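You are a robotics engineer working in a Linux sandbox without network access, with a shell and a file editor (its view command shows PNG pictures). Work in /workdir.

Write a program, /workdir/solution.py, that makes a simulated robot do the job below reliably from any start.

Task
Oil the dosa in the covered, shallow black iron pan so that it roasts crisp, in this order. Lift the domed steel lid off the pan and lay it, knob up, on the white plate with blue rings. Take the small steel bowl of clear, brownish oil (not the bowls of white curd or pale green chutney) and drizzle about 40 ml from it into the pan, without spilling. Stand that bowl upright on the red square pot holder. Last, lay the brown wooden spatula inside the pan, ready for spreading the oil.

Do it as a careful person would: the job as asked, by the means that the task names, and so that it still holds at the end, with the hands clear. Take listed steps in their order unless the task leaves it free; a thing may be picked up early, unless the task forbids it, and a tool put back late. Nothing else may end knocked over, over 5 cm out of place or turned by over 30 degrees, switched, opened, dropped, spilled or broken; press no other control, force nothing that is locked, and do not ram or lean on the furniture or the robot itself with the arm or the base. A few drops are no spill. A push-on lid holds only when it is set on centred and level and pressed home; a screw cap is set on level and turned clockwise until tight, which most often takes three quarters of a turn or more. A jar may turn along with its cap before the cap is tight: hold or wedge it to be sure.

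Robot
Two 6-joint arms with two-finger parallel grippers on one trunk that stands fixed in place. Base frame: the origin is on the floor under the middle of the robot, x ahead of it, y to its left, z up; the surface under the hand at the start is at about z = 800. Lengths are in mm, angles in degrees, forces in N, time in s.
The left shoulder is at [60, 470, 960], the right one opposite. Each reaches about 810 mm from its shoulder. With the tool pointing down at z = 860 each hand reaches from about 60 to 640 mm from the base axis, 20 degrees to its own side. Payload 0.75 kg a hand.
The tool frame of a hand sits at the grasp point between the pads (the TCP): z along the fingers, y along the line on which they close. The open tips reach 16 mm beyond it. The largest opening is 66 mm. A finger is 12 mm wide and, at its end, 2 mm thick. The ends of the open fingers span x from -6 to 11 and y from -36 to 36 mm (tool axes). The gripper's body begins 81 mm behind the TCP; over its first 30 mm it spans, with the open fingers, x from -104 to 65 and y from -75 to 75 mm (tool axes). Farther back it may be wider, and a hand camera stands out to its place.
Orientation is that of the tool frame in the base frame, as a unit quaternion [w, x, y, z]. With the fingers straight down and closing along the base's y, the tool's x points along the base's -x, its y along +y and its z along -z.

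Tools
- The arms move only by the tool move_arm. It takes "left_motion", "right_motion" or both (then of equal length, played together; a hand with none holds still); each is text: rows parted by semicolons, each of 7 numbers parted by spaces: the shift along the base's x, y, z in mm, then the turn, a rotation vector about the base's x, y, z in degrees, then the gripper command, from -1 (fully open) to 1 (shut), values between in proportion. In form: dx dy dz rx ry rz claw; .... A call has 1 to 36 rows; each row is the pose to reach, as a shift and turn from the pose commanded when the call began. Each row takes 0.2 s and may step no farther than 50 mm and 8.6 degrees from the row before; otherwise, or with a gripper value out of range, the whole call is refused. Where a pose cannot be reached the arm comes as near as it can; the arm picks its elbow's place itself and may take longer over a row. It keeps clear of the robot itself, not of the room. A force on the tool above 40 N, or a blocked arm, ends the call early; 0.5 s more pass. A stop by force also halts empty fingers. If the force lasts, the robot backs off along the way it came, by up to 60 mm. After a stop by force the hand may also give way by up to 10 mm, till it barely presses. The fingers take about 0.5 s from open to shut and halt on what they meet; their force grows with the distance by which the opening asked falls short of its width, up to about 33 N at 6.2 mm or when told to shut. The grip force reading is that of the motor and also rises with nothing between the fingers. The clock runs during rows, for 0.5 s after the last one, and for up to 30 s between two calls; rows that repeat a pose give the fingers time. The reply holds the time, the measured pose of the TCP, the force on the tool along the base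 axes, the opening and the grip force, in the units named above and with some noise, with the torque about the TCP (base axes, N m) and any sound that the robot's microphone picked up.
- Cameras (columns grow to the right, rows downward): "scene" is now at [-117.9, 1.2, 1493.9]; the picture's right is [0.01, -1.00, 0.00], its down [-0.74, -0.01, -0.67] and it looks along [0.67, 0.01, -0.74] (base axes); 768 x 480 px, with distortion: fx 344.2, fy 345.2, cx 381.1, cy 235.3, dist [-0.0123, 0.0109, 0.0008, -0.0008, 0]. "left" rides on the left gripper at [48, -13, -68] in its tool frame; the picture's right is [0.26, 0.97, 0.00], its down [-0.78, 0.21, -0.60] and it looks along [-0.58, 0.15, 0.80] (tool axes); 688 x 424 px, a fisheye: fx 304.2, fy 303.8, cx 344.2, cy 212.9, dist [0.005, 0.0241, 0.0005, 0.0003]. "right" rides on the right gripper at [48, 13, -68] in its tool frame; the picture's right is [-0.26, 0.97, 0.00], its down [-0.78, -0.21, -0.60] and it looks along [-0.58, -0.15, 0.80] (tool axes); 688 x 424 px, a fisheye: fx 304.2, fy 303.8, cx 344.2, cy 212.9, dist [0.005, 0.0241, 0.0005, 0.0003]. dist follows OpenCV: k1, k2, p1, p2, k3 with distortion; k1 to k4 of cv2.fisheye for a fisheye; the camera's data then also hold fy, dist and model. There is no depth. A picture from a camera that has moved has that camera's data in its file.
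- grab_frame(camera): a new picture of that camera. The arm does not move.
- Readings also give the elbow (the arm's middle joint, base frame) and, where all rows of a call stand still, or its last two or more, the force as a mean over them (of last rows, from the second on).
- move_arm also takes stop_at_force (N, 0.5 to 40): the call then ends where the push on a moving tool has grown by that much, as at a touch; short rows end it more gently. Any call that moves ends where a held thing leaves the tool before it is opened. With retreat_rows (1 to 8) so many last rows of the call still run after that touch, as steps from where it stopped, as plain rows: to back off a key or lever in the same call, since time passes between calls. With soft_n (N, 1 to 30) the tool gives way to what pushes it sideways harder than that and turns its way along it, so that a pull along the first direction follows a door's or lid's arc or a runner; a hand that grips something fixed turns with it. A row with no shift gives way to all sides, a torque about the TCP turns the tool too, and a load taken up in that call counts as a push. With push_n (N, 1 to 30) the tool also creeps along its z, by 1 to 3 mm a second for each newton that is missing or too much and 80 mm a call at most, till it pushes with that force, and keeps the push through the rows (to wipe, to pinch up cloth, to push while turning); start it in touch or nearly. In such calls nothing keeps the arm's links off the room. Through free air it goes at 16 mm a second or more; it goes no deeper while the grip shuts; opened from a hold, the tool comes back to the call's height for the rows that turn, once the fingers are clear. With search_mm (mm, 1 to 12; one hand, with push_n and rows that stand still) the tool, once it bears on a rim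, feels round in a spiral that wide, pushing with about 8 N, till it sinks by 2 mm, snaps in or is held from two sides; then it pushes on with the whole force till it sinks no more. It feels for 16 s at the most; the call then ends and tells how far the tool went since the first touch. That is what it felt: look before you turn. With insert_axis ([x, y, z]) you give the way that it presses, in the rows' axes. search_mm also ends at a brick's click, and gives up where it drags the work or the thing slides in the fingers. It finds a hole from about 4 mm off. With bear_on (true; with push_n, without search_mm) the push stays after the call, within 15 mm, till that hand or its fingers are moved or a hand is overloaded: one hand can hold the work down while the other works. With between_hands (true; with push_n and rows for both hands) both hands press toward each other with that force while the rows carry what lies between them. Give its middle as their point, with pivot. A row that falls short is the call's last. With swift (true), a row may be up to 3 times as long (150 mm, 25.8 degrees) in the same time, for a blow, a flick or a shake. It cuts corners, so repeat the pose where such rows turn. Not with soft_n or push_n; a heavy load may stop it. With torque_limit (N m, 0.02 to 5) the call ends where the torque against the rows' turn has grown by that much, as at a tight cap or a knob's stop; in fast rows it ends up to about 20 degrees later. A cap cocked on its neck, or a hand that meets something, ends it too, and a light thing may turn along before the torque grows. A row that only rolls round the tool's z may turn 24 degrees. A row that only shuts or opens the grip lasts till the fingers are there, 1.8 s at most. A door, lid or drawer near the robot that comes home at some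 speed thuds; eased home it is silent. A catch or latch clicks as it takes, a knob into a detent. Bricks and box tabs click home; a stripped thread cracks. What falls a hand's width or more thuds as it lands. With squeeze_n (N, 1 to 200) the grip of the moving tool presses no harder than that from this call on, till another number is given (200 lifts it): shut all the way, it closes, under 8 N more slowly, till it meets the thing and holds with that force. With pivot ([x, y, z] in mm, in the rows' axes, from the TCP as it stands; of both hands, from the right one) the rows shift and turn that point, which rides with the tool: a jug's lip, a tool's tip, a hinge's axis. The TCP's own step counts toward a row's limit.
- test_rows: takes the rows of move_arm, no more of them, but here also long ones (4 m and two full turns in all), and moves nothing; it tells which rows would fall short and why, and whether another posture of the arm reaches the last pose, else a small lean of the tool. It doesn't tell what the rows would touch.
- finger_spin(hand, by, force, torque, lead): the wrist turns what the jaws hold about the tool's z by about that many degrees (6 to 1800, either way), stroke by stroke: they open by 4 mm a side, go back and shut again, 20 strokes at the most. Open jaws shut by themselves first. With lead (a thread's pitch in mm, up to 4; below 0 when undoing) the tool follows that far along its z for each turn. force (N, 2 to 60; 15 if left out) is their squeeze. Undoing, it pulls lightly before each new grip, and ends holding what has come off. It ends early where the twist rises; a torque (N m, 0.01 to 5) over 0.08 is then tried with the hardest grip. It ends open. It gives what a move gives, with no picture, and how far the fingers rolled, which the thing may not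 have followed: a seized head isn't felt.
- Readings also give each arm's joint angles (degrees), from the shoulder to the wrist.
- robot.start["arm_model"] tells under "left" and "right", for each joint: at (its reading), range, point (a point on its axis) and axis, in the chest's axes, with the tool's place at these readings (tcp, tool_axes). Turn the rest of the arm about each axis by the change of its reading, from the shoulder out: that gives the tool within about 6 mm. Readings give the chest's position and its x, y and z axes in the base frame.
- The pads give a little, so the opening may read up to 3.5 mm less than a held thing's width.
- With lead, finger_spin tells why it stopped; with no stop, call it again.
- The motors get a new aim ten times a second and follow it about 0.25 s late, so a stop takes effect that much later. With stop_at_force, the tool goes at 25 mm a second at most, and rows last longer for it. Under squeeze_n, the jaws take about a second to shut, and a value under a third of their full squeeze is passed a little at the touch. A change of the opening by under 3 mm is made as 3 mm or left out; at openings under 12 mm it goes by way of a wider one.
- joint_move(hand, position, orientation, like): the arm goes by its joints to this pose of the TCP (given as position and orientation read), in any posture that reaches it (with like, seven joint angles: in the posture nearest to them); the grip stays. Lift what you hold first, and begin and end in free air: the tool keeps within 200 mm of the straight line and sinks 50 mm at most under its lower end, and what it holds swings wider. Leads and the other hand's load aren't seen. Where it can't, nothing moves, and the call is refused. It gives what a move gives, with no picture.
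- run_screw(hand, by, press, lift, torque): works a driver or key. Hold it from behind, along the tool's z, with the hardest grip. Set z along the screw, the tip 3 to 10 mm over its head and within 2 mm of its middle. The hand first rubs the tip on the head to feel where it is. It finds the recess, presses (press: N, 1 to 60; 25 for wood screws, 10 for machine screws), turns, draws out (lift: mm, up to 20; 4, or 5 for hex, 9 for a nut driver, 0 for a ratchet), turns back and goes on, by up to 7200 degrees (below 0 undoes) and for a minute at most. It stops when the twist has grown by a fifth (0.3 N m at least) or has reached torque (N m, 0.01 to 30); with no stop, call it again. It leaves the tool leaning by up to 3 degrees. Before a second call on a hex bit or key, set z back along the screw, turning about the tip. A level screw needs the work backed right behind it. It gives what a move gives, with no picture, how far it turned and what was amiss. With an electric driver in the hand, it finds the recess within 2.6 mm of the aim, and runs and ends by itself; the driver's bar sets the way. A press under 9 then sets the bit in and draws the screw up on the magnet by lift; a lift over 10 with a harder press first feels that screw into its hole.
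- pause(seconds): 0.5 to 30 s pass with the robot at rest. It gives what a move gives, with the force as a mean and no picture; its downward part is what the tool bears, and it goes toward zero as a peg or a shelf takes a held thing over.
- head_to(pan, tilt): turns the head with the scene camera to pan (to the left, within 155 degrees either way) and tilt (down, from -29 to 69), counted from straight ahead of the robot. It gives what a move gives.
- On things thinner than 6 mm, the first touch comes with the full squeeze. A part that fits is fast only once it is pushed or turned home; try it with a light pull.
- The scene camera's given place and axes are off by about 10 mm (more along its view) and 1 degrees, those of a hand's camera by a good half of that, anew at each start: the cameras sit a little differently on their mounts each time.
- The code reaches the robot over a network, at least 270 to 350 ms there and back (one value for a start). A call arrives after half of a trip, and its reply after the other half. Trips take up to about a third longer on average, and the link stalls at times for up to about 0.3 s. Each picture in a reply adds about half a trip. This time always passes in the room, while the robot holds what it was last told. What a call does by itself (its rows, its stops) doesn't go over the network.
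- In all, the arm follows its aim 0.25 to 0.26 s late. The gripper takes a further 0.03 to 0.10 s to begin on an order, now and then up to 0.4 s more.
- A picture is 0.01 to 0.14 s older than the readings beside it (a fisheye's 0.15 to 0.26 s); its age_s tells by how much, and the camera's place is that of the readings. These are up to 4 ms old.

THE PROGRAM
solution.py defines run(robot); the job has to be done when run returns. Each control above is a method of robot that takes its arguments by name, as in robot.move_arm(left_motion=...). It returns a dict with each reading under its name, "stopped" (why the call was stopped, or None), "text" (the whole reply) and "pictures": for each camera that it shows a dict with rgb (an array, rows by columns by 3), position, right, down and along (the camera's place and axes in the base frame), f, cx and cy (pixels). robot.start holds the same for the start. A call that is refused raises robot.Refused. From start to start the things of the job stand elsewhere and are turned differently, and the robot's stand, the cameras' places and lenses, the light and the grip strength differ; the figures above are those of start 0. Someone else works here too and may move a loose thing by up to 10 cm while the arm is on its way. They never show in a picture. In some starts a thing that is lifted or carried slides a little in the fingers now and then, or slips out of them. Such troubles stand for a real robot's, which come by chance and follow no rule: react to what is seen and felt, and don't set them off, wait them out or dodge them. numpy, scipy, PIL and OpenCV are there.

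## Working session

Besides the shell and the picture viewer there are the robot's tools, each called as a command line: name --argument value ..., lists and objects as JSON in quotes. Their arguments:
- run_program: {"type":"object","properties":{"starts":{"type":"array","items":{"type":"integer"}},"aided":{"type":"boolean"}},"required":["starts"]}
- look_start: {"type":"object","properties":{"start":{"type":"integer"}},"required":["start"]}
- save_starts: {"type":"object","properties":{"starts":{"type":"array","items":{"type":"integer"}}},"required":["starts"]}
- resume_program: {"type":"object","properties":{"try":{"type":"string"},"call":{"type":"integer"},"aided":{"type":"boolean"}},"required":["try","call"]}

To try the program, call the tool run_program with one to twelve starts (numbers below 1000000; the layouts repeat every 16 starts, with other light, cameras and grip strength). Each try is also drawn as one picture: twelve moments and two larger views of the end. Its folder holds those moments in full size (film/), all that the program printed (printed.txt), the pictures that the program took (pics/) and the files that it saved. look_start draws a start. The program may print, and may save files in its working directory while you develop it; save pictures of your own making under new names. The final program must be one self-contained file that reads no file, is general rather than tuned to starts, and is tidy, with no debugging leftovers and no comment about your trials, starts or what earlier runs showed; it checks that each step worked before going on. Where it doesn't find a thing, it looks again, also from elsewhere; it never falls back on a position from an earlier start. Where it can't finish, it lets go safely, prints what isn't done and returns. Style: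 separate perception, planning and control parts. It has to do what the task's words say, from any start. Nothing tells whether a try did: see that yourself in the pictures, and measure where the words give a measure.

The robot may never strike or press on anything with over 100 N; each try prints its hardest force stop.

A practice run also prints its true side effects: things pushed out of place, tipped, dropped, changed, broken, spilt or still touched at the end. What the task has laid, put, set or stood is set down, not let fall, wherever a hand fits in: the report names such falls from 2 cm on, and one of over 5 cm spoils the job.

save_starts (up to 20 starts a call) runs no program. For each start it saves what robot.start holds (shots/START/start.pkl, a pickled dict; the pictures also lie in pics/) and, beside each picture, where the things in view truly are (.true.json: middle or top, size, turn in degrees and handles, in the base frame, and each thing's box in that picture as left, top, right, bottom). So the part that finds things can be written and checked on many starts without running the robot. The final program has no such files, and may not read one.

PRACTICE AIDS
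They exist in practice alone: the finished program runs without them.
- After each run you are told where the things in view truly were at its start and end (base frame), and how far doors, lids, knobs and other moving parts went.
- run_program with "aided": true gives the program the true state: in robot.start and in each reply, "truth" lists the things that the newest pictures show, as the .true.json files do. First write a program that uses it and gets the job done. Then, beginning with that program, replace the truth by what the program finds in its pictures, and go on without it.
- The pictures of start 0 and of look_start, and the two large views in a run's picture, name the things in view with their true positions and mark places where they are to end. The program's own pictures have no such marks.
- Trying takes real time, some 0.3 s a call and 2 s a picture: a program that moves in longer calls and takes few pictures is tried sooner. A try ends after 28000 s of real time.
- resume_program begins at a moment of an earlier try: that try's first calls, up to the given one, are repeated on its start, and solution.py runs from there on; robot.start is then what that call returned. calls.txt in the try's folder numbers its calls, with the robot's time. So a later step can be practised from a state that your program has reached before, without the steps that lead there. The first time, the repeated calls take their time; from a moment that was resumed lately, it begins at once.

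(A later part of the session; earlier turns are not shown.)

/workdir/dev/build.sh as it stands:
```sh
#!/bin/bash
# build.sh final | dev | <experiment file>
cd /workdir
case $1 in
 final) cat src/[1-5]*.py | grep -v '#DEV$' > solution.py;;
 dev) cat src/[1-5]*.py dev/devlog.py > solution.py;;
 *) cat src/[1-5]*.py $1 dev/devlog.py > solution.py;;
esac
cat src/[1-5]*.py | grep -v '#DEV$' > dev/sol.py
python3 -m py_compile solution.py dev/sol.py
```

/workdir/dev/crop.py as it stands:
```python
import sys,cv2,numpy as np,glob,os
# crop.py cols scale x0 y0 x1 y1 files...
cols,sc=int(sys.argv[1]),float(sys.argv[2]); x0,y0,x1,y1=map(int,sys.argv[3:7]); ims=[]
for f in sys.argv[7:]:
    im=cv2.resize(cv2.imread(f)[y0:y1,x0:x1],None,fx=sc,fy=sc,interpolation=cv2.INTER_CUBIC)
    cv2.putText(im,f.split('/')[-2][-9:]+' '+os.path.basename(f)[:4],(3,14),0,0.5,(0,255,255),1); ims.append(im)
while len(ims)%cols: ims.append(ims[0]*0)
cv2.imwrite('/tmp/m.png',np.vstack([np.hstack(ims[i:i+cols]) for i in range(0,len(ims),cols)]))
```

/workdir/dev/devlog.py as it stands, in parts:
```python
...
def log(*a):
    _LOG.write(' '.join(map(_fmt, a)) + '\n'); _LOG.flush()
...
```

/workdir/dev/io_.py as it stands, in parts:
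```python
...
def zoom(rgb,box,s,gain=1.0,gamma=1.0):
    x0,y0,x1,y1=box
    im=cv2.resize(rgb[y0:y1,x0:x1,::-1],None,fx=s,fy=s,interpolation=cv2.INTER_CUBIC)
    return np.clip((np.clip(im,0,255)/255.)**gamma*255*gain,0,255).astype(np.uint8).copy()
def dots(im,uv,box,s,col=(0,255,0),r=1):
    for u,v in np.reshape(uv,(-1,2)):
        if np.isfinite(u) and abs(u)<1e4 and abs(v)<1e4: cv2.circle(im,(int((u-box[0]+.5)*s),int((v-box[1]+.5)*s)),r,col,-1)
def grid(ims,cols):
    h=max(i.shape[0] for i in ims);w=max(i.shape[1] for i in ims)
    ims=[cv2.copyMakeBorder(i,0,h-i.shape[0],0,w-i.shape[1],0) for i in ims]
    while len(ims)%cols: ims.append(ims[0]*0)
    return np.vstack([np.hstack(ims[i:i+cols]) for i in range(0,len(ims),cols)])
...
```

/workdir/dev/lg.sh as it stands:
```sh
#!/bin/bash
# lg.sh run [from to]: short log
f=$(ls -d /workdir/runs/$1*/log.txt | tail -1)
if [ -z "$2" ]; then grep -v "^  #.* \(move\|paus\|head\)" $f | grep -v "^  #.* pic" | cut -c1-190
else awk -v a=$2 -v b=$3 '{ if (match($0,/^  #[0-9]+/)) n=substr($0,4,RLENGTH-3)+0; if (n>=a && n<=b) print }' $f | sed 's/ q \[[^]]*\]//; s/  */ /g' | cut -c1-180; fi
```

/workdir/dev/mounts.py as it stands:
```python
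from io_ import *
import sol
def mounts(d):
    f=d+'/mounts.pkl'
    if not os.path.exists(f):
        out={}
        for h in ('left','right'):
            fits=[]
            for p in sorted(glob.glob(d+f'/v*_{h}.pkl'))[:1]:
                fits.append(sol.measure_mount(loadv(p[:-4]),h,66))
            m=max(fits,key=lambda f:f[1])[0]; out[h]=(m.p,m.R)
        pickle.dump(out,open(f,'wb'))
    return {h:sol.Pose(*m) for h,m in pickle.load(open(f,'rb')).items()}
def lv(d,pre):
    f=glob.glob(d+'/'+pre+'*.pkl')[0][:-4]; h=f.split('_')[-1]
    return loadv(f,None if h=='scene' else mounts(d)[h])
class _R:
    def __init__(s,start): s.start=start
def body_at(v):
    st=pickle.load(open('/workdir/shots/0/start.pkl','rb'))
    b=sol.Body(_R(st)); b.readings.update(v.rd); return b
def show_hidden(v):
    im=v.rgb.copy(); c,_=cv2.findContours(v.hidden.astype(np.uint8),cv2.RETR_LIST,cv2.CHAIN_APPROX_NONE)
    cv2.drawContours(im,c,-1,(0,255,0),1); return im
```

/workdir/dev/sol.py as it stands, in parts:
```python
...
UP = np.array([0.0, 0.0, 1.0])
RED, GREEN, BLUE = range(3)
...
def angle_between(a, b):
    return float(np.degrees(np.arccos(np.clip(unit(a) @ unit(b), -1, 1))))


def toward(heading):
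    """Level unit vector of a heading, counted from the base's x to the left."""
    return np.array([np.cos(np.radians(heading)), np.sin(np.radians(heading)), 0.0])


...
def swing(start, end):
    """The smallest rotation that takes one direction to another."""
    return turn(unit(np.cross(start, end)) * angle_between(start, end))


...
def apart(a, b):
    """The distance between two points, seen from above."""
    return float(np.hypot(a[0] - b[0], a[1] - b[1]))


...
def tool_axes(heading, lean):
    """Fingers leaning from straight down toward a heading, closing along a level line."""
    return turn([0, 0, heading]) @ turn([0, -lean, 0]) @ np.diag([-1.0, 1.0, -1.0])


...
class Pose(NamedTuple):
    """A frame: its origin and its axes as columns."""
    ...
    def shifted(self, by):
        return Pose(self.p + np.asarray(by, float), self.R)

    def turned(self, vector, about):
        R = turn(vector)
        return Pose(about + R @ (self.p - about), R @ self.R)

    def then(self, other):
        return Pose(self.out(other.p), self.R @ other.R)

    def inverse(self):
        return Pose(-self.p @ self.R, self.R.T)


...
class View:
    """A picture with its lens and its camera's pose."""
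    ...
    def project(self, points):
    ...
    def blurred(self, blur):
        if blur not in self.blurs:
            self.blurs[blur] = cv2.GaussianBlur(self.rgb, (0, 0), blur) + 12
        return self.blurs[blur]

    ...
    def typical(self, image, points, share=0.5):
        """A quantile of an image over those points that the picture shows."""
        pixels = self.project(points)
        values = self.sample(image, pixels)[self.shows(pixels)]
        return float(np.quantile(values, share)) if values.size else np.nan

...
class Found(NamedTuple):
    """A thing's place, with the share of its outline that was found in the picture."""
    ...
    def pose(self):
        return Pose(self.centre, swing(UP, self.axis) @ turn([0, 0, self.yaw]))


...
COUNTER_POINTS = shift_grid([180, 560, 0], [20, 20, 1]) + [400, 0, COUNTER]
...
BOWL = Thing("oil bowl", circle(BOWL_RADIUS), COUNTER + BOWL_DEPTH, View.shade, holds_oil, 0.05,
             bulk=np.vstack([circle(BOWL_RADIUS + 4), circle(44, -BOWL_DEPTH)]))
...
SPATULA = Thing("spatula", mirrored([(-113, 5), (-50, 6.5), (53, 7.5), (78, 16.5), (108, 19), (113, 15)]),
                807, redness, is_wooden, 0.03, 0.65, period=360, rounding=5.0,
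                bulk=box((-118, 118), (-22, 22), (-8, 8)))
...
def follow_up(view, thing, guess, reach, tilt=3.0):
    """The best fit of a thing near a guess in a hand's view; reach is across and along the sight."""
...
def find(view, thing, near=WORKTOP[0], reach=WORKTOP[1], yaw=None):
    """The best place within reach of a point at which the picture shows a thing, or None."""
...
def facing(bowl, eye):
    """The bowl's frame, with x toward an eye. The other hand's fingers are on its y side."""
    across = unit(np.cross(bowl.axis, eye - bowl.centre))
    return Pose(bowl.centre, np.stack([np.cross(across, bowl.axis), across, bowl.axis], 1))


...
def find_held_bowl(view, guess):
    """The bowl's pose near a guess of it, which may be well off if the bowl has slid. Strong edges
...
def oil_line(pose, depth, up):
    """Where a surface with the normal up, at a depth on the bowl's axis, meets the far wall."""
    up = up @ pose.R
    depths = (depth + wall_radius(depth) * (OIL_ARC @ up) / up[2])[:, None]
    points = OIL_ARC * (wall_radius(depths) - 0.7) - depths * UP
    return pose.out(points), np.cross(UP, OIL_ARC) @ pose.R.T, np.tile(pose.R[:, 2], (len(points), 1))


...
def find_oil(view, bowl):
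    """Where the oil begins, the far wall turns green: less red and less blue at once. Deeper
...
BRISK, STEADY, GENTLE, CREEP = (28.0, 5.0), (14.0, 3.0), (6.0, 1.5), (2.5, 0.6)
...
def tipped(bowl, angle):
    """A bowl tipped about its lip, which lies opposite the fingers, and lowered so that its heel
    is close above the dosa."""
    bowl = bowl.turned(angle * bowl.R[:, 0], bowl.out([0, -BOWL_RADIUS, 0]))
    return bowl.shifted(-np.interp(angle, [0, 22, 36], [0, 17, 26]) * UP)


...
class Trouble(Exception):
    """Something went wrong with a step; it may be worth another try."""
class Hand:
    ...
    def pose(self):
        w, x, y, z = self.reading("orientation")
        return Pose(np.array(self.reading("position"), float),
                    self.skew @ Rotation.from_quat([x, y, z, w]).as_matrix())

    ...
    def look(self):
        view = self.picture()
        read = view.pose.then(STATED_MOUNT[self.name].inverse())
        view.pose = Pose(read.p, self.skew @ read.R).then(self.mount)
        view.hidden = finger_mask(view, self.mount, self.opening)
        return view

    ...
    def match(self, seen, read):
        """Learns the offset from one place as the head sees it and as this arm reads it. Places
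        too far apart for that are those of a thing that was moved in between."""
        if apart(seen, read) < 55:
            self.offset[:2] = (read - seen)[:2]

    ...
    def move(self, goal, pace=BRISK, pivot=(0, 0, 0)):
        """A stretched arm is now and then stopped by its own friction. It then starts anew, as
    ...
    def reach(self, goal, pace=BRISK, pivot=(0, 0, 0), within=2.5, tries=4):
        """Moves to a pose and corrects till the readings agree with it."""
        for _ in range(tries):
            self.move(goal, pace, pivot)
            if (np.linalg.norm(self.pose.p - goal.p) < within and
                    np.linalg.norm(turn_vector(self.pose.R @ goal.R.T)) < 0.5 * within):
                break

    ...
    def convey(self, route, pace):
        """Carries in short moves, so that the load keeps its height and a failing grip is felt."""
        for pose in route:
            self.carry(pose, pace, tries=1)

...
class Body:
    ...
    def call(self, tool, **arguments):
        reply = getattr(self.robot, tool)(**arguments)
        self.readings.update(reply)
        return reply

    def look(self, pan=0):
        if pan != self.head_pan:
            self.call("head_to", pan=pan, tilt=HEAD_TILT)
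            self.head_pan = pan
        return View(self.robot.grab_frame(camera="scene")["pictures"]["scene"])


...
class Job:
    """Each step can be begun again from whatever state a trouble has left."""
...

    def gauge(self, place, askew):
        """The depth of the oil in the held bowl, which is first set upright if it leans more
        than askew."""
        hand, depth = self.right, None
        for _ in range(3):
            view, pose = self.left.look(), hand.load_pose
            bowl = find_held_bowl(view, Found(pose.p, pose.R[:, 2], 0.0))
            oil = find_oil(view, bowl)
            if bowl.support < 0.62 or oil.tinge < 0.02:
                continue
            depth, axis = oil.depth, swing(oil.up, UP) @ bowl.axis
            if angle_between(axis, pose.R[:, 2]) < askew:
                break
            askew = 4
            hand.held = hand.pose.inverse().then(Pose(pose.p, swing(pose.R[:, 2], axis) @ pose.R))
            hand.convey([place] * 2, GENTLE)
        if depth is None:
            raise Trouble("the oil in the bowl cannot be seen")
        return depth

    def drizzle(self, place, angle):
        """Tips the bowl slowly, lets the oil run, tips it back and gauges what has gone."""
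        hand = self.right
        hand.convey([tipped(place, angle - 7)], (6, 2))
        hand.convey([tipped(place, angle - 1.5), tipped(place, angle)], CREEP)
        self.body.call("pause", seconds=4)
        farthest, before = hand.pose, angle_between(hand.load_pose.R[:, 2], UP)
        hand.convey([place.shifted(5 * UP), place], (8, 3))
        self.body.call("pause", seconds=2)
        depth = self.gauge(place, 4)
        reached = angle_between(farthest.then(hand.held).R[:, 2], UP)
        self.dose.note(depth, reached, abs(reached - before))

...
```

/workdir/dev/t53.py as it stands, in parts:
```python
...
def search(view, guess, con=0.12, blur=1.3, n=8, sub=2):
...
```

View /tmp/m.png

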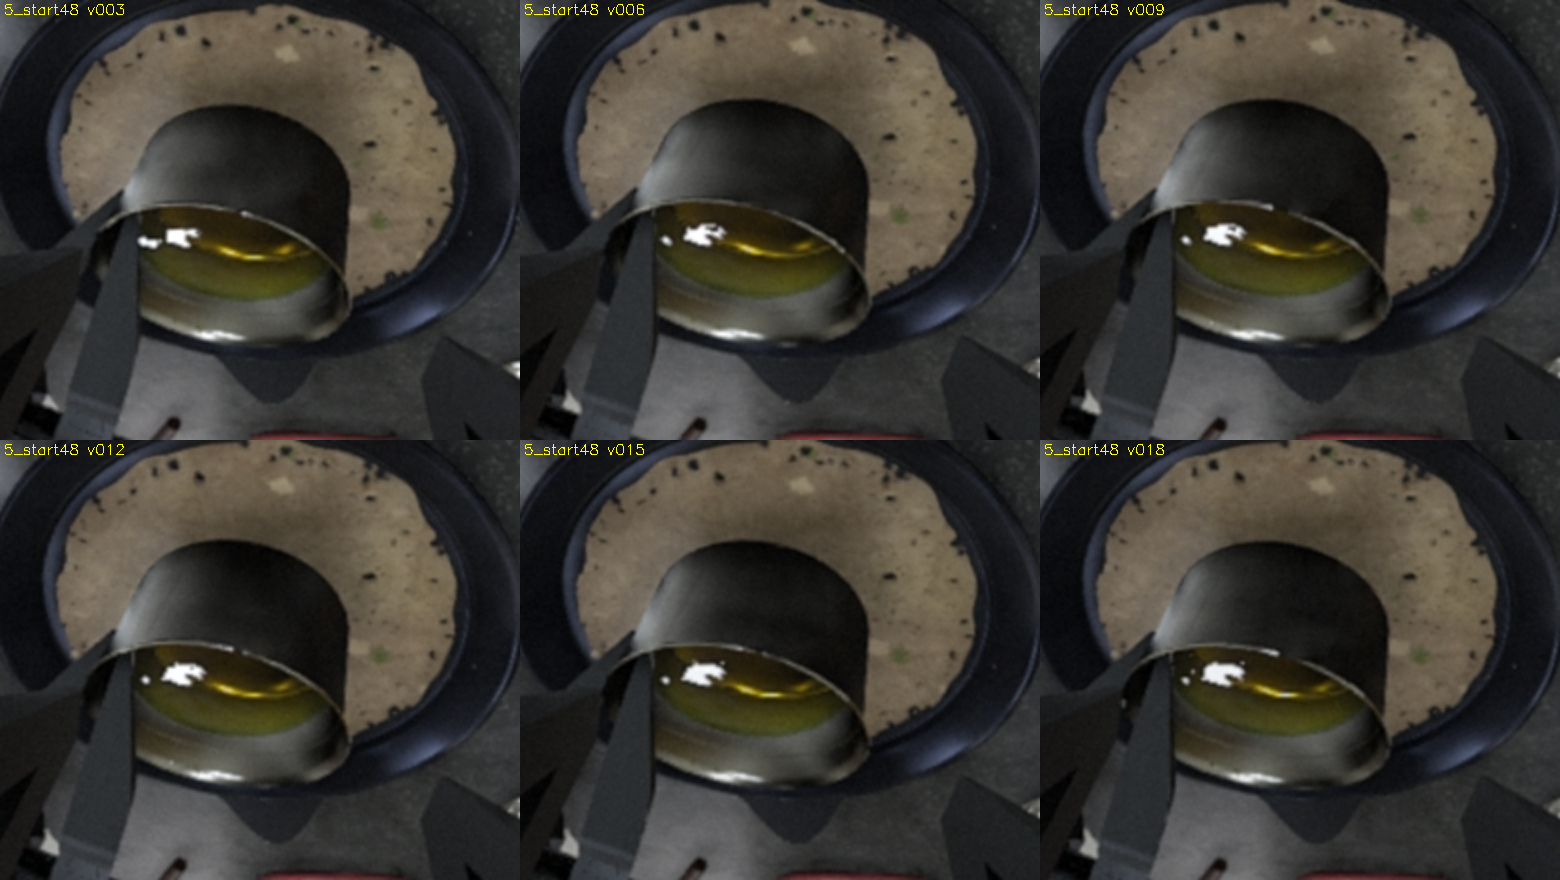

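```bash
cd /workdir && dev/lg.sh 024_start48 118 128 | cut -c1-110; python3 - <<'E'
import pickle,numpy as np,glob,re
np.set_printoptions(precision=1,suppress=True)
for d in sorted(glob.glob('runs/02[04]_*')):
    L=open(d+'/log.txt').read().split('\n'); last=None; out=[]
    for i,l in enumerate(L):
        m=re.match(r'  #\d+ move r .*? t ([\d.]+) (\[[^\]]*\]).*F (\[[^\]]*\]) w ([\d.]+) ([\d.]+)',l)
        if m: last=m
        if l.startswith('gauge'):
            n=int(re.match(r'  #(\d+)',L[i-1]).group(1)); p,rd,t=pickle.load(open(f'{d}/v{n:03d}_left.pkl','rb'))
            print(d[-11:],'dt %.0f'%(rd['time']-float(last.group(1))),np.array(rd['right_position'])-eval(last.group(2)),'F',last.group(3),rd['right_ft_force'],'w',last.group(4),last.group(5),re.search(r'tilt \[[^\]]*\]',l).group(0),re.search(r'depth \S+',l).group(0)); break
E
```

```text
 #118 move r 7 t 228.8 [500.8, -75.6, 887.9] hd 57.3 lean 45.3 yz -7.9 F [13.9, 12.4, -10.3] w 4.9 32.9 stops 
 #119 move r 5 t 230.7 [488.1, -60.2, 889.3] hd 58.7 lean 44.8 yz -8.8 F [-12.7, -10.7, -0.3] w 4.9 33.4 stops
 #120 move r 6 t 232.8 [480.0, -37.9, 887.6] hd 59.9 lean 44.8 yz -8.7 F [-13.4, -13.3, -0.3] w 4.2 33.3 stops
 #121 move r 5 t 234.7 [468.7, -17.3, 885.2] hd 59.4 lean 44.6 yz -8.5 F [-11.4, -14.2, -0.8] w 4.2 32.5 stops
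 #122 move r 5 t 236.6 [459.6, 5.2, 885.2] hd 58.7 lean 44.7 yz -8.6 F [-12.5, -16.6, -0.1] w 4.2 32.6 stops s
 #123 move r 5 t 238.4 [449.3, 26.1, 884.5] hd 57.3 lean 44.5 yz -8.6 F [-11.6, -18.5, -0.5] w 4.2 32.9 stops 
 #124 move r 5 t 240.3 [439.2, 47.9, 885.1] hd 56.4 lean 44.8 yz -8.6 F [-10.8, -19.4, -1.2] w 4.2 33.1 stops 
 #125 move r 5 t 242.3 [429.8, 67.5, 881.4] hd 57.0 lean 44.5 yz -8.5 F [-11.1, -20.3, -1.1] w 4.2 33.5 stops 
 #126 move r 6 t 244.4 [418.1, 87.9, 881.0] hd 58.7 lean 44.8 yz -8.4 F [-4.8, -9.1, 3.0] w 4.2 32.8 stops so 
 #127 move r 5 t 246.3 [407.2, 107.4, 881.0] hd 61.0 lean 44.3 yz -8.3 F [-8.4, -16.4, -1.2] w 4.2 33.8 stops 
 #128 move r 2 t 247.7 [406.4, 106.7, 879.5] hd 61.1 lean 44.2 yz -8.4 F [11.7, 22.5, -5.8] w 4.2 32.8 stops s
020_start33 dt 10 [-0.7 -0.1 -1.3] F [0.8, 0.2, 0.4] [-0.7, -1.5, -0.8] w 6.8 33.4 tilt [-4.6 -0.2] depth 20.16
020_start34 dt 10 [1.1 1.1 2. ] F [-7.6, -8.1, -4.0] [-3.5, -3.8, -4.0] w 5.4 32.2 tilt [-2.8 -1.8] depth 20.85
020_start36 dt 9 [0.2 1.2 0.1] F [-9.6, -11.2, 1.8] [-4.2, -6.1, 1.0] w 5.4 21.1 tilt [-2.6 -3.9] depth 21.72
020_start37 dt 9 [0.7 0.6 0.1] F [-3.9, -6.8, 1.0] [-2.1, -3.0, 0.5] w 6.2 32.6 tilt [-1.3 -2. ] depth 21.33
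020_start38 dt 9 [-0.1 -0.7  0.4] F [3.1, 7.2, -5.0] [1.8, 5.0, -4.9] w 4.7 32.4 tilt [-1.8 -5. ] depth 21.62
020_start41 dt 9 [0.8 0.8 0. ] F [-6.4, -8.4, 1.7] [-3.5, -4.8, 1.4] w 6.0 33.2 tilt [ 0.4 -0.6] depth 21.28
024_start48 dt 12 [-0.7  0.5  2.8] F [11.7, 22.5, -5.8] [4.2, 7.8, -5.7] w 4.2 32.8 tilt [-4.6 -9.4] depth 27.4
024_start51 dt 9 [0.6 1.6 1.2] F [-9.2, -14.3, -0.8] [-6.9, -6.6, -0.5] w 5.0 25.5 tilt [-2.3 -5.7] depth 21.47
024_start55 dt 9 [1.3 1.4 1. ] F [-9.6, -12.8, 1.1] [-5.9, -7.3, 0.8] w 5.1 29.3 tilt [-1.1 -1.4] depth 20.88
024_start56 dt 9 [ 0.2 -0.4 -0.5] F [-1.1, 1.3, -1.1] [-0.3, -0.1, -2.6] w 6.0 32.8 tilt [-3.5 -1.1] depth 20.51
024_start58 dt 9 [0.3 1.5 0.4] F [-6.9, -12.1, 1.4] [-3.9, -6.1, 0.9] w 6.2 33.3 tilt [ 0.1 -0.4] depth 21.01
024_start59 dt 10 [-1.1 -0.5  0.8] F [9.3, 15.0, -6.0] [5.3, 9.6, -7.0] w 3.8 32.9 tilt [-1.4 -4.8] depth 21.34
```

```bash
cd /workdir && cat > dev/e24.py <<'E'

def run(robot):
    job = Job(robot); L, R = job.left, job.right
    c = np.array([452.0, 82, 860])
    for hd, lean, out, up in ((-80, 55, 230, 60), (-30, 45, 230, 110), (-108, 12, 90, 200)):
        axes = tool_axes(hd, lean)
        L.move(Pose(c - 260 * toward(hd) + 230 * UP - axes @ L.mount.p, axes), STEADY)
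        L.reach(Pose(c - out * toward(hd) + (up + 30) * UP - axes @ L.mount.p, axes), STEADY, within=8, tries=2)
        robot.grab_frame(camera='left')
        L.move(Pose(c - 260 * toward(hd) + 230 * UP - axes @ L.mount.p, axes), STEADY)
    L.reach(Pose(np.array([483.5, 160.9, 983.0]), tool_axes(-108.3, 27)), STEADY, within=8, tries=2)
    R.claw = 1.0
    robot.grab_frame(camera='left')
    for k in range(4):
        R.move(R.pose.turned(2.5 * R.pose.R[:, 1], R.pose.p), GENTLE); job.body.call('pause', seconds=1)
        robot.grab_frame(camera='left')
E
dev/build.sh dev/e24.py
```

```text
(no output)
```

resume_program --try "024_start48" --call 129 --aided true

```text
start 48: the program ran to its end; ended at 306 s after 26 calls; force stops 0; side effects: oil bowl is still touched; picture: runs/026_start48/film.png
truly, at the start (base frame, mm): steel pan lid middle [450.0, 50.0, 852.0], turned -90.0 degrees; dinner plate middle [430.0, 370.0, 812.0], turned -90.0 degrees; steel oil bowl middle [738.0, -116.0, 831.0], turned -90.0 degrees; iron dosa pan middle [450.0, 50.0, 813.0], turned -90.0 degrees; pot holder middle [478.0, -285.0, 806.0], turned 89.0 degrees; wooden spatula middle [303.0, -297.0, 807.0], turned -121.0 degrees; right burner knob middle [638.0, 76.0, 881.0], turned to 0.0 degrees (shut 0.0, open 170.0); middle burner knob middle [638.0, 307.0, 881.0], turned to 0.0 degrees (shut 0.0, open 170.0); oil spoon middle [615.0, -150.0, 807.0], turned 82.0 degrees
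truly, at the end (base frame, mm): steel pan lid middle [434.0, 374.0, 851.0], turned -91.0 degrees; dinner plate middle [430.0, 373.0, 812.0], turned -89.0 degrees; steel oil bowl middle [447.0, 82.0, 871.0], turned -73.0 degrees; iron dosa pan middle [450.0, 50.0, 813.0], turned -90.0 degrees; pot holder middle [478.0, -285.0, 806.0], turned 89.0 degrees; wooden spatula middle [303.0, -297.0, 807.0], turned -121.0 degrees; ragi dosa middle [450.0, 50.0, 805.0], its own corners [[420.0, 142.0, 805.0], [354.0, 38.0, 805.0], [462.0, -45.0, 805.0], [546.0, 52.0, 805.0]], 100% lying open; right burner knob middle [638.0, 76.0, 881.0], turned to 0.0 degrees (shut 0.0, open 170.0); oil spoon middle [610.0, -151.0, 807.0], turned 85.0 degrees; low pan support middle [828.0, 77.0, 925.0], turned -45.0 degrees; burner head middle [828.0, 77.0, 913.0], turned -90.0 degrees; drip tray middle [828.0, 77.0, 905.0], turned -70.0 degrees; left burner knob middle [638.0, 533.0, 881.0], turned to 0.0 degrees (shut 0.0, open 170.0); square trivet middle [891.0, 311.0, 945.0], turned -93.0 degrees
truly, parts that move: right burner knob turns from 0 (shut) to 170 (open) degrees: 0 at the start, 0 to 0 on the way, 0 at the end; middle burner knob turns from 0 (shut) to 170 (open) degrees: 0 at the start, 0 to 0 on the way, 0 at the end; left burner knob turns from 0 (shut) to 170 (open) degrees: 0 at the start, 0 to 0 on the way, 0 at the end; left pot cupboard door turns from 0 (shut) to 108 (open) degrees: 0 at the start, 0 to 0 on the way, 0 at the end
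```

```bash
cd /workdir && grep "pic left\|move r" runs/026_start48/log.txt | cut -c1-110; python3 dev/crop.py 4 1.15 180 0 520 300 runs/026_start48/v*_left.png
```

```text
  #3 pic left ('steel oil', [453.0, 82.0, 860.0], 10) ('wooden sp', [303.0, -297.0, 807.0], 0)
  #7 pic left ('steel oil', [452.0, 82.0, 863.0], 11) ('wooden sp', [303.0, -297.0, 807.0], 0)
  #11 pic left ('steel oil', [452.0, 83.0, 865.0], 11) ('wooden sp', [303.0, -297.0, 807.0], 0)
  #14 pic left ('steel oil', [452.0, 83.0, 866.0], 11) ('wooden sp', [303.0, -297.0, 807.0], 0)
  #15 move r 3 t 292.2 [404.8, 107.7, 892.5] hd 61.1 lean 43.0 yz -8.4 F [-12.0, -23.2, -1.0] w 3.8 33.0 q [61
  #17 pic left ('steel oil', [451.0, 83.0, 871.0], 9) ('wooden sp', [303.0, -297.0, 807.0], 0)
  #18 move r 3 t 296.1 [404.7, 107.9, 892.1] hd 60.9 lean 40.7 yz -8.6 F [-11.9, -23.8, -2.5] w 3.8 32.7 q [61
  #20 pic left ('steel oil', [449.0, 83.0, 870.0], 7) ('wooden sp', [303.0, -297.0, 807.0], 0)
  #21 move r 3 t 299.9 [405.1, 108.7, 892.7] hd 61.0 lean 38.4 yz -8.7 F [-10.1, -20.4, -2.0] w 3.8 33.2 q [61
  #23 pic left ('steel oil', [448.0, 83.0, 870.0], 4) ('wooden sp', [303.0, -297.0, 807.0], 0)
  #24 move r 3 t 303.9 [405.1, 108.3, 893.4] hd 61.2 lean 35.5 yz -8.7 F [-14.9, -28.1, -2.6] w 3.8 33.2 q [61
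  #26 pic left ('steel oil', [447.0, 82.0, 871.0], 2) ('wooden sp', [303.0, -297.0, 807.0], 0)
```

View /tmp/m.png

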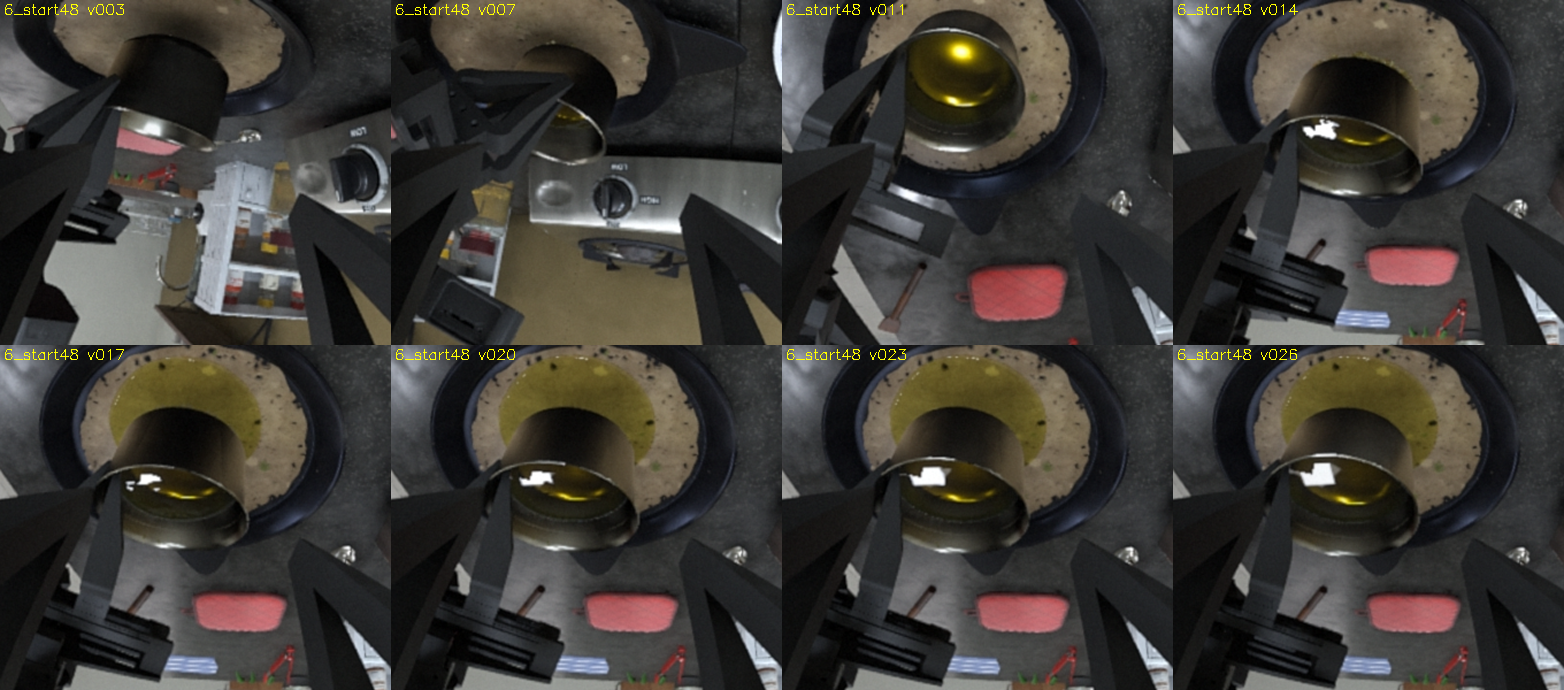

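```bash
cd /workdir
cat > dev/t74.py <<'E'
from mounts import *
from sol import *
import sol,re
ims=[]
for d in sorted(glob.glob('runs/02[04]_*')):
    L=open(d+'/log.txt').read().split('\n'); out=[]; g=[]
    for i,l in enumerate(L):
        if re.match('(sighted|homing) oil bowl <',l) and len(out)<3:
            n=int(re.match(r'  #(\d+)',L[i-1]).group(1)); v=lv(d,f'v{n:03d}')
            c=np.array(re.search(r'<\[([^\]]*)\]',l).group(1).split(),float)
            b=follow_up(v,BOWL,Found(c,UP,0),(24,16),3)
            R=swing(b.axis,UP); v.pose=Pose(b.centre+R@(v.pose.p-b.centre),R@v.pose.R); b=b._replace(axis=UP)
            o=find_oil(v,b); e=v.pose.p-b.centre
            out.append(f'{o.depth:5.1f} t{o.tinge:.2f} s{b.support:.2f} el{np.degrees(np.arctan2(e[2],np.hypot(*e[:2]))):.0f} d{np.linalg.norm(e):.0f}')
            if d[-2:] in ('48','51','33','36'):
                cc=v.project(b.centre).astype(int); r=int(60*304/np.linalg.norm(e)); box=(max(cc[0]-r,0),max(cc[1]-r,0),cc[0]+r,cc[1]+r); s=130/r
                im=zoom(v.rgb,box,s,1.3); dots(im,v.project(oil_line(facing(b,v.pose.p),o.depth,o.up)[0][::3]),box,s,(0,0,255)); ims.append(im)
        if l.startswith('gauge'): g.append(float(re.search(r'depth (\S+)',l).group(1)))
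    print(d[-11:],' | '.join(out),g[:2])
cv2.imwrite('/tmp/m.png',grid(ims,6))
E
python3 -c "import sys; sys.path.insert(0,'dev'); exec(open('dev/t74.py').read())"
```

```text
020_start33   3.0 t0.01 s0.93 el41 d296 |  21.6 t0.02 s1.00 el28 d164 |  23.9 t0.02 s0.97 el29 d157 [20.16, 20.3]
020_start34  14.5 t0.00 s0.92 el39 d322 |  22.0 t0.03 s0.98 el24 d175 |  20.7 t0.03 s0.97 el26 d163 [20.85, 21.6]
020_start36   3.6 t0.01 s1.00 el42 d311 |  22.4 t0.02 s0.99 el29 d171 |   7.0 t0.01 s0.98 el31 d163 [21.72, 21.86]
020_start37   4.5 t0.01 s0.97 el47 d275 |  22.6 t0.02 s0.96 el28 d167 |  21.3 t0.03 s0.85 el18 d119 [21.33, 21.87]
020_start38   3.9 t0.02 s0.97 el45 d283 |  22.2 t0.02 s0.96 el27 d162 |  20.2 t0.03 s0.81 el18 d113 [21.62, 21.58]
020_start41   7.3 t0.00 s0.96 el43 d298 |  21.8 t0.02 s0.96 el27 d170 |  19.9 t0.02 s0.84 el18 d121 [21.28, 23.61]
024_start48   4.2 t0.01 s0.95 el43 d310 |  22.5 t0.02 s0.91 el27 d168 |  22.2 t0.02 s0.96 el27 d159 [27.4, 22.61]
024_start51   3.3 t0.02 s1.00 el42 d298 |  24.0 t0.02 s0.61 el29 d188 |  21.5 t0.04 s0.56 el16 d126 [21.47, 21.5]
024_start55   4.5 t0.00 s0.97 el45 d284 |  24.3 t0.02 s0.97 el28 d170 |  20.1 t0.02 s0.83 el20 d119 [20.88, 23.29]
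024_start56  13.8 t0.01 s0.97 el46 d295 |  22.4 t0.02 s0.99 el29 d181 |  22.6 t0.02 s0.63 el21 d133 [20.51, 22.2]
024_start58  16.4 t0.01 s0.94 el44 d304 |  19.9 t0.01 s0.96 el29 d177 |  23.1 t0.02 s0.42 el18 d135 [21.01, 23.91]
024_start59  14.4 t0.00 s0.99 el46 d282 |  22.0 t0.01 s1.00 el30 d173 |  22.1 t0.01 s0.99 el31 d164 [21.34, 21.19]
```

View /tmp/m.png

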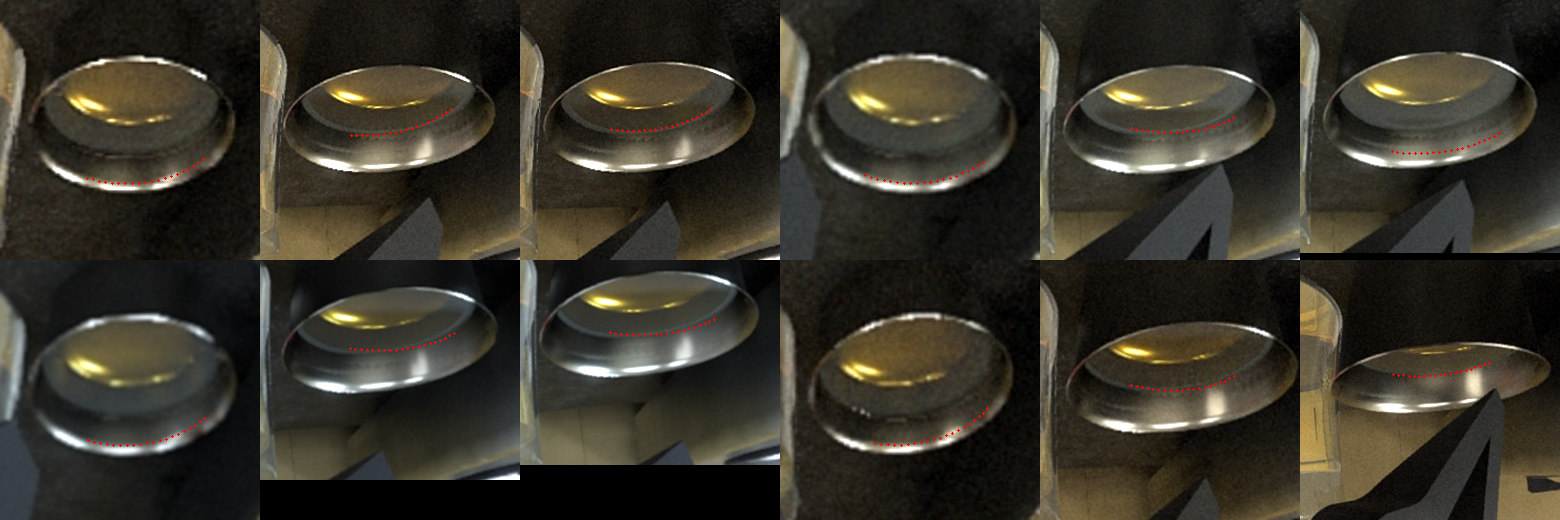

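```bash
cd /workdir && cat > /tmp/p3.py <<'E'
s=open('src/5_job.py').read()
a=s.index('    def gauge(self, place, askew):'); b=s.index('    def drizzle(self')
s=s[:a]+'''    def gauge(self, place, askew):
        """The depth of the oil in the held bowl, once two looks agree on it. Between them the bowl
        is set upright, if it leans more than askew, and rocked so that it settles in the fingers."""
        hand, depths = self.right, []
        for _ in range(6):
            view, pose = self.left.look(), hand.load_pose
            bowl = find_held_bowl(view, Found(pose.p, pose.R[:, 2], 0.0))
            oil = find_oil(view, bowl)
            log("gauge", bowl, "off", bowl.centre - pose.p, "read", pose.R[:2, 2] * 57.3, "depth", oil.depth, oil.up[:2] * 57.3, oil.tinge)  #DEV
            if bowl.support < 0.62 or oil.tinge < 0.02:
                self.left.move(self.left.pose.shifted(12 * UP), GENTLE)
                continue
            depths.append(oil.depth)
            axis = swing(oil.up, UP) @ bowl.axis
            if angle_between(axis, pose.R[:, 2]) > askew:
                hand.held = hand.pose.inverse().then(Pose(pose.p, swing(pose.R[:, 2], axis) @ pose.R))
                askew = 4
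            elif len(depths) > 1 and abs(depths[-1] - depths[-2]) < 0.5:
                return float(np.mean(depths[-2:]))
            hand.convey([tipped(place, 6), place.shifted(3 * UP), place], GENTLE)
            self.body.call("pause", seconds=1.5)
        if not depths:
            raise Trouble("the oil in the bowl cannot be seen")
        return float(np.median(depths))

'''+s[b:]
open('src/5_job.py','w').write(s)
E
python3 /tmp/p3.py; dev/build.sh dev
cat > dev/t75.py <<'E'
from mounts import *
from sol import *
import sol,re
def red2(lo):
    def f(view):
        red, green = view.blurred(0.8)[..., RED], view.blurred(0.8)[..., GREEN]
        excess = red - green - view.typical(red - green, COUNTER_POINTS)
        return np.clip(excess / view.typical(green, COUNTER_POINTS), lo, 0.6)
    return f
def red3(view):
    red, rest = view.blurred(0.8)[..., RED], view.blurred(0.8)[..., 1:].mean(-1)
    return np.clip((red-rest) / view.typical(rest, COUNTER_POINTS), -1, 0.6)
V=[SPATULA,SPATULA._replace(image=red2(-0.4)),SPATULA._replace(image=red3),SPATULA._replace(image=brownness,contrast=0.02)]
res=[]
for d in sorted(glob.glob('runs/02[04]_*')):
    L=open(d+'/log.txt').read().split('\n'); out=[]
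    for i,l in enumerate(L):
        if re.match('(sighted|homing) spatula <',l) and len(out)<3:
            n=int(re.match(r'  #(\d+)',L[i-1]).group(1)); v=lv(d,f'v{n:03d}')
            c=np.array(re.search(r'<\[([^\]]*)\]',l).group(1).split(),float); yaw=float(re.search(r'yaw (-?\d+)',l).group(1))
            s=[follow_up(v,th,Found(c,UP,0,yaw),(16,12),2).support for th in V]; res.append(s)
            out.append(' '.join(f'{x:.2f}' for x in s))
    print(d[-11:],' | '.join(out))
print(np.round(np.mean(res,0)*100),np.round(np.quantile(res,0.15,axis=0)*100))
E
python3 -c "import sys; sys.path.insert(0,'dev'); exec(open('dev/t75.py').read())"
```

```text
020_start33 0.96 0.97 0.99 0.93 | 0.91 0.94 0.97 0.93 | 1.00 1.00 1.00 0.92
020_start34 0.83 0.86 0.89 0.82 | 0.90 0.90 0.94 0.95 | 0.76 0.76 0.83 0.88
020_start36 0.91 0.99 1.00 0.95 | 0.84 0.95 0.99 0.84 | 0.92 0.95 0.97 0.88
020_start37 0.89 0.95 0.98 0.93 | 0.91 0.92 0.98 0.92 | 0.83 0.84 0.82 0.94
020_start38 0.96 0.96 0.99 0.91 | 0.92 0.92 0.94 0.97 | 0.96 0.96 0.99 0.96
020_start41 0.86 0.90 0.88 0.81 | 0.95 0.97 0.97 0.90 | 0.95 0.94 0.96 0.88
024_start48 0.88 0.88 0.85 0.97 | 0.81 0.83 0.82 0.86 | 0.81 0.81 0.82 0.87
024_start51 0.94 0.97 0.97 0.96 | 0.93 0.95 0.98 0.88 | 0.80 0.79 0.85 0.89
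024_start55 0.70 0.84 0.90 0.79 | 0.64 0.77 0.85 0.73 | 0.60 0.69 0.78 0.77
024_start56 1.00 1.00 1.00 1.00 | 0.97 0.97 0.99 1.00 | 0.00 0.01 0.01 0.02
024_start58 0.83 0.83 0.89 0.85 | 0.88 0.87 0.96 0.89 | 0.87 0.83 0.94 0.90
024_start59 0.96 0.96 0.96 0.96 | 0.90 0.90 0.93 0.95 | 0.83 0.83 0.93 0.92
[85. 87. 90. 88.] [80. 81. 83. 83.]
```

```bash
cd /workdir && cat > dev/t76.py <<'E'
from mounts import *
from sol import *
import sol,re
def red3(view):
    red, rest = view.blurred(0.8)[..., RED], view.blurred(0.8)[..., 1:].mean(-1)
    return np.clip((red-rest) / view.typical(rest, COUNTER_POINTS), -1, 0.6)
S3=SPATULA._replace(image=red3)
rows=[]
for s in range(16):
    st=pickle.load(open(f'shots/{s}/start.pkl','rb')); v=View(st['pictures']['scene'])
    tr=json.load(open(glob.glob(f'shots/{s}/pics/*scene*.true.json')[0]))
    t=[o for o in (tr if isinstance(tr,list) else tr['things']) if o['name']=='wooden spatula']
    o=[]
    for th in (SPATULA,S3):
        f=find(v,th); o.append('None' if not f else f'{f.support:.2f}/{apart(f.centre,t[0]["centre"]) if t else -1:.0f}')
    rows.append(f'{s}:'+' '.join(o))
print('  '.join(rows)); rows=[]
for d in sorted(glob.glob('runs/02[04]_*')):
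    L=open(d+'/log.txt').read().split('\n')
    for i,l in enumerate(L):
        if l.startswith('located spatula'):
            n=int(re.match(r'  #(\d+)',L[i-1]).group(1)); v=lv(d,f'v{n:03d}')
            a,b=find(v,SPATULA),find(v,S3); rows.append(f'{d[-2:]}: {a.support:.2f} {b and round(b.support,2)} {b and round(apart(a.centre,b.centre))}'); break
print('  '.join(rows))
E
python3 -c "import sys; sys.path.insert(0,'dev'); exec(open('dev/t76.py').read())"
```

```text
0:0.95/5 0.95/5  1:0.98/37 0.94/31  2:1.00/9 1.00/9  3:0.99/27 0.99/27  4:0.97/14 0.98/14  5:1.00/24 1.00/24  6:0.99/10 1.00/10  7:0.99/7 1.00/7  8:0.99/15 1.00/15  9:0.96/19 0.99/19  10:1.00/7 1.00/7  11:0.99/9 1.00/9  12:1.00/28 1.00/28  13:0.96/20 0.98/21  14:0.93/21 0.93/22  15:1.00/20 1.00/20
33: 0.99 1.0 0  34: 1.00 1.0 0  36: 1.00 0.99 0  37: 1.00 1.0 1  38: 1.00 1.0 0  41: 1.00 1.0 0  48: 0.94 0.95 0  51: 0.99 0.97 0  55: 0.99 1.0 0  56: 0.93 0.95 1  58: 0.99 1.0 0  59: 1.00 1.0 0
```

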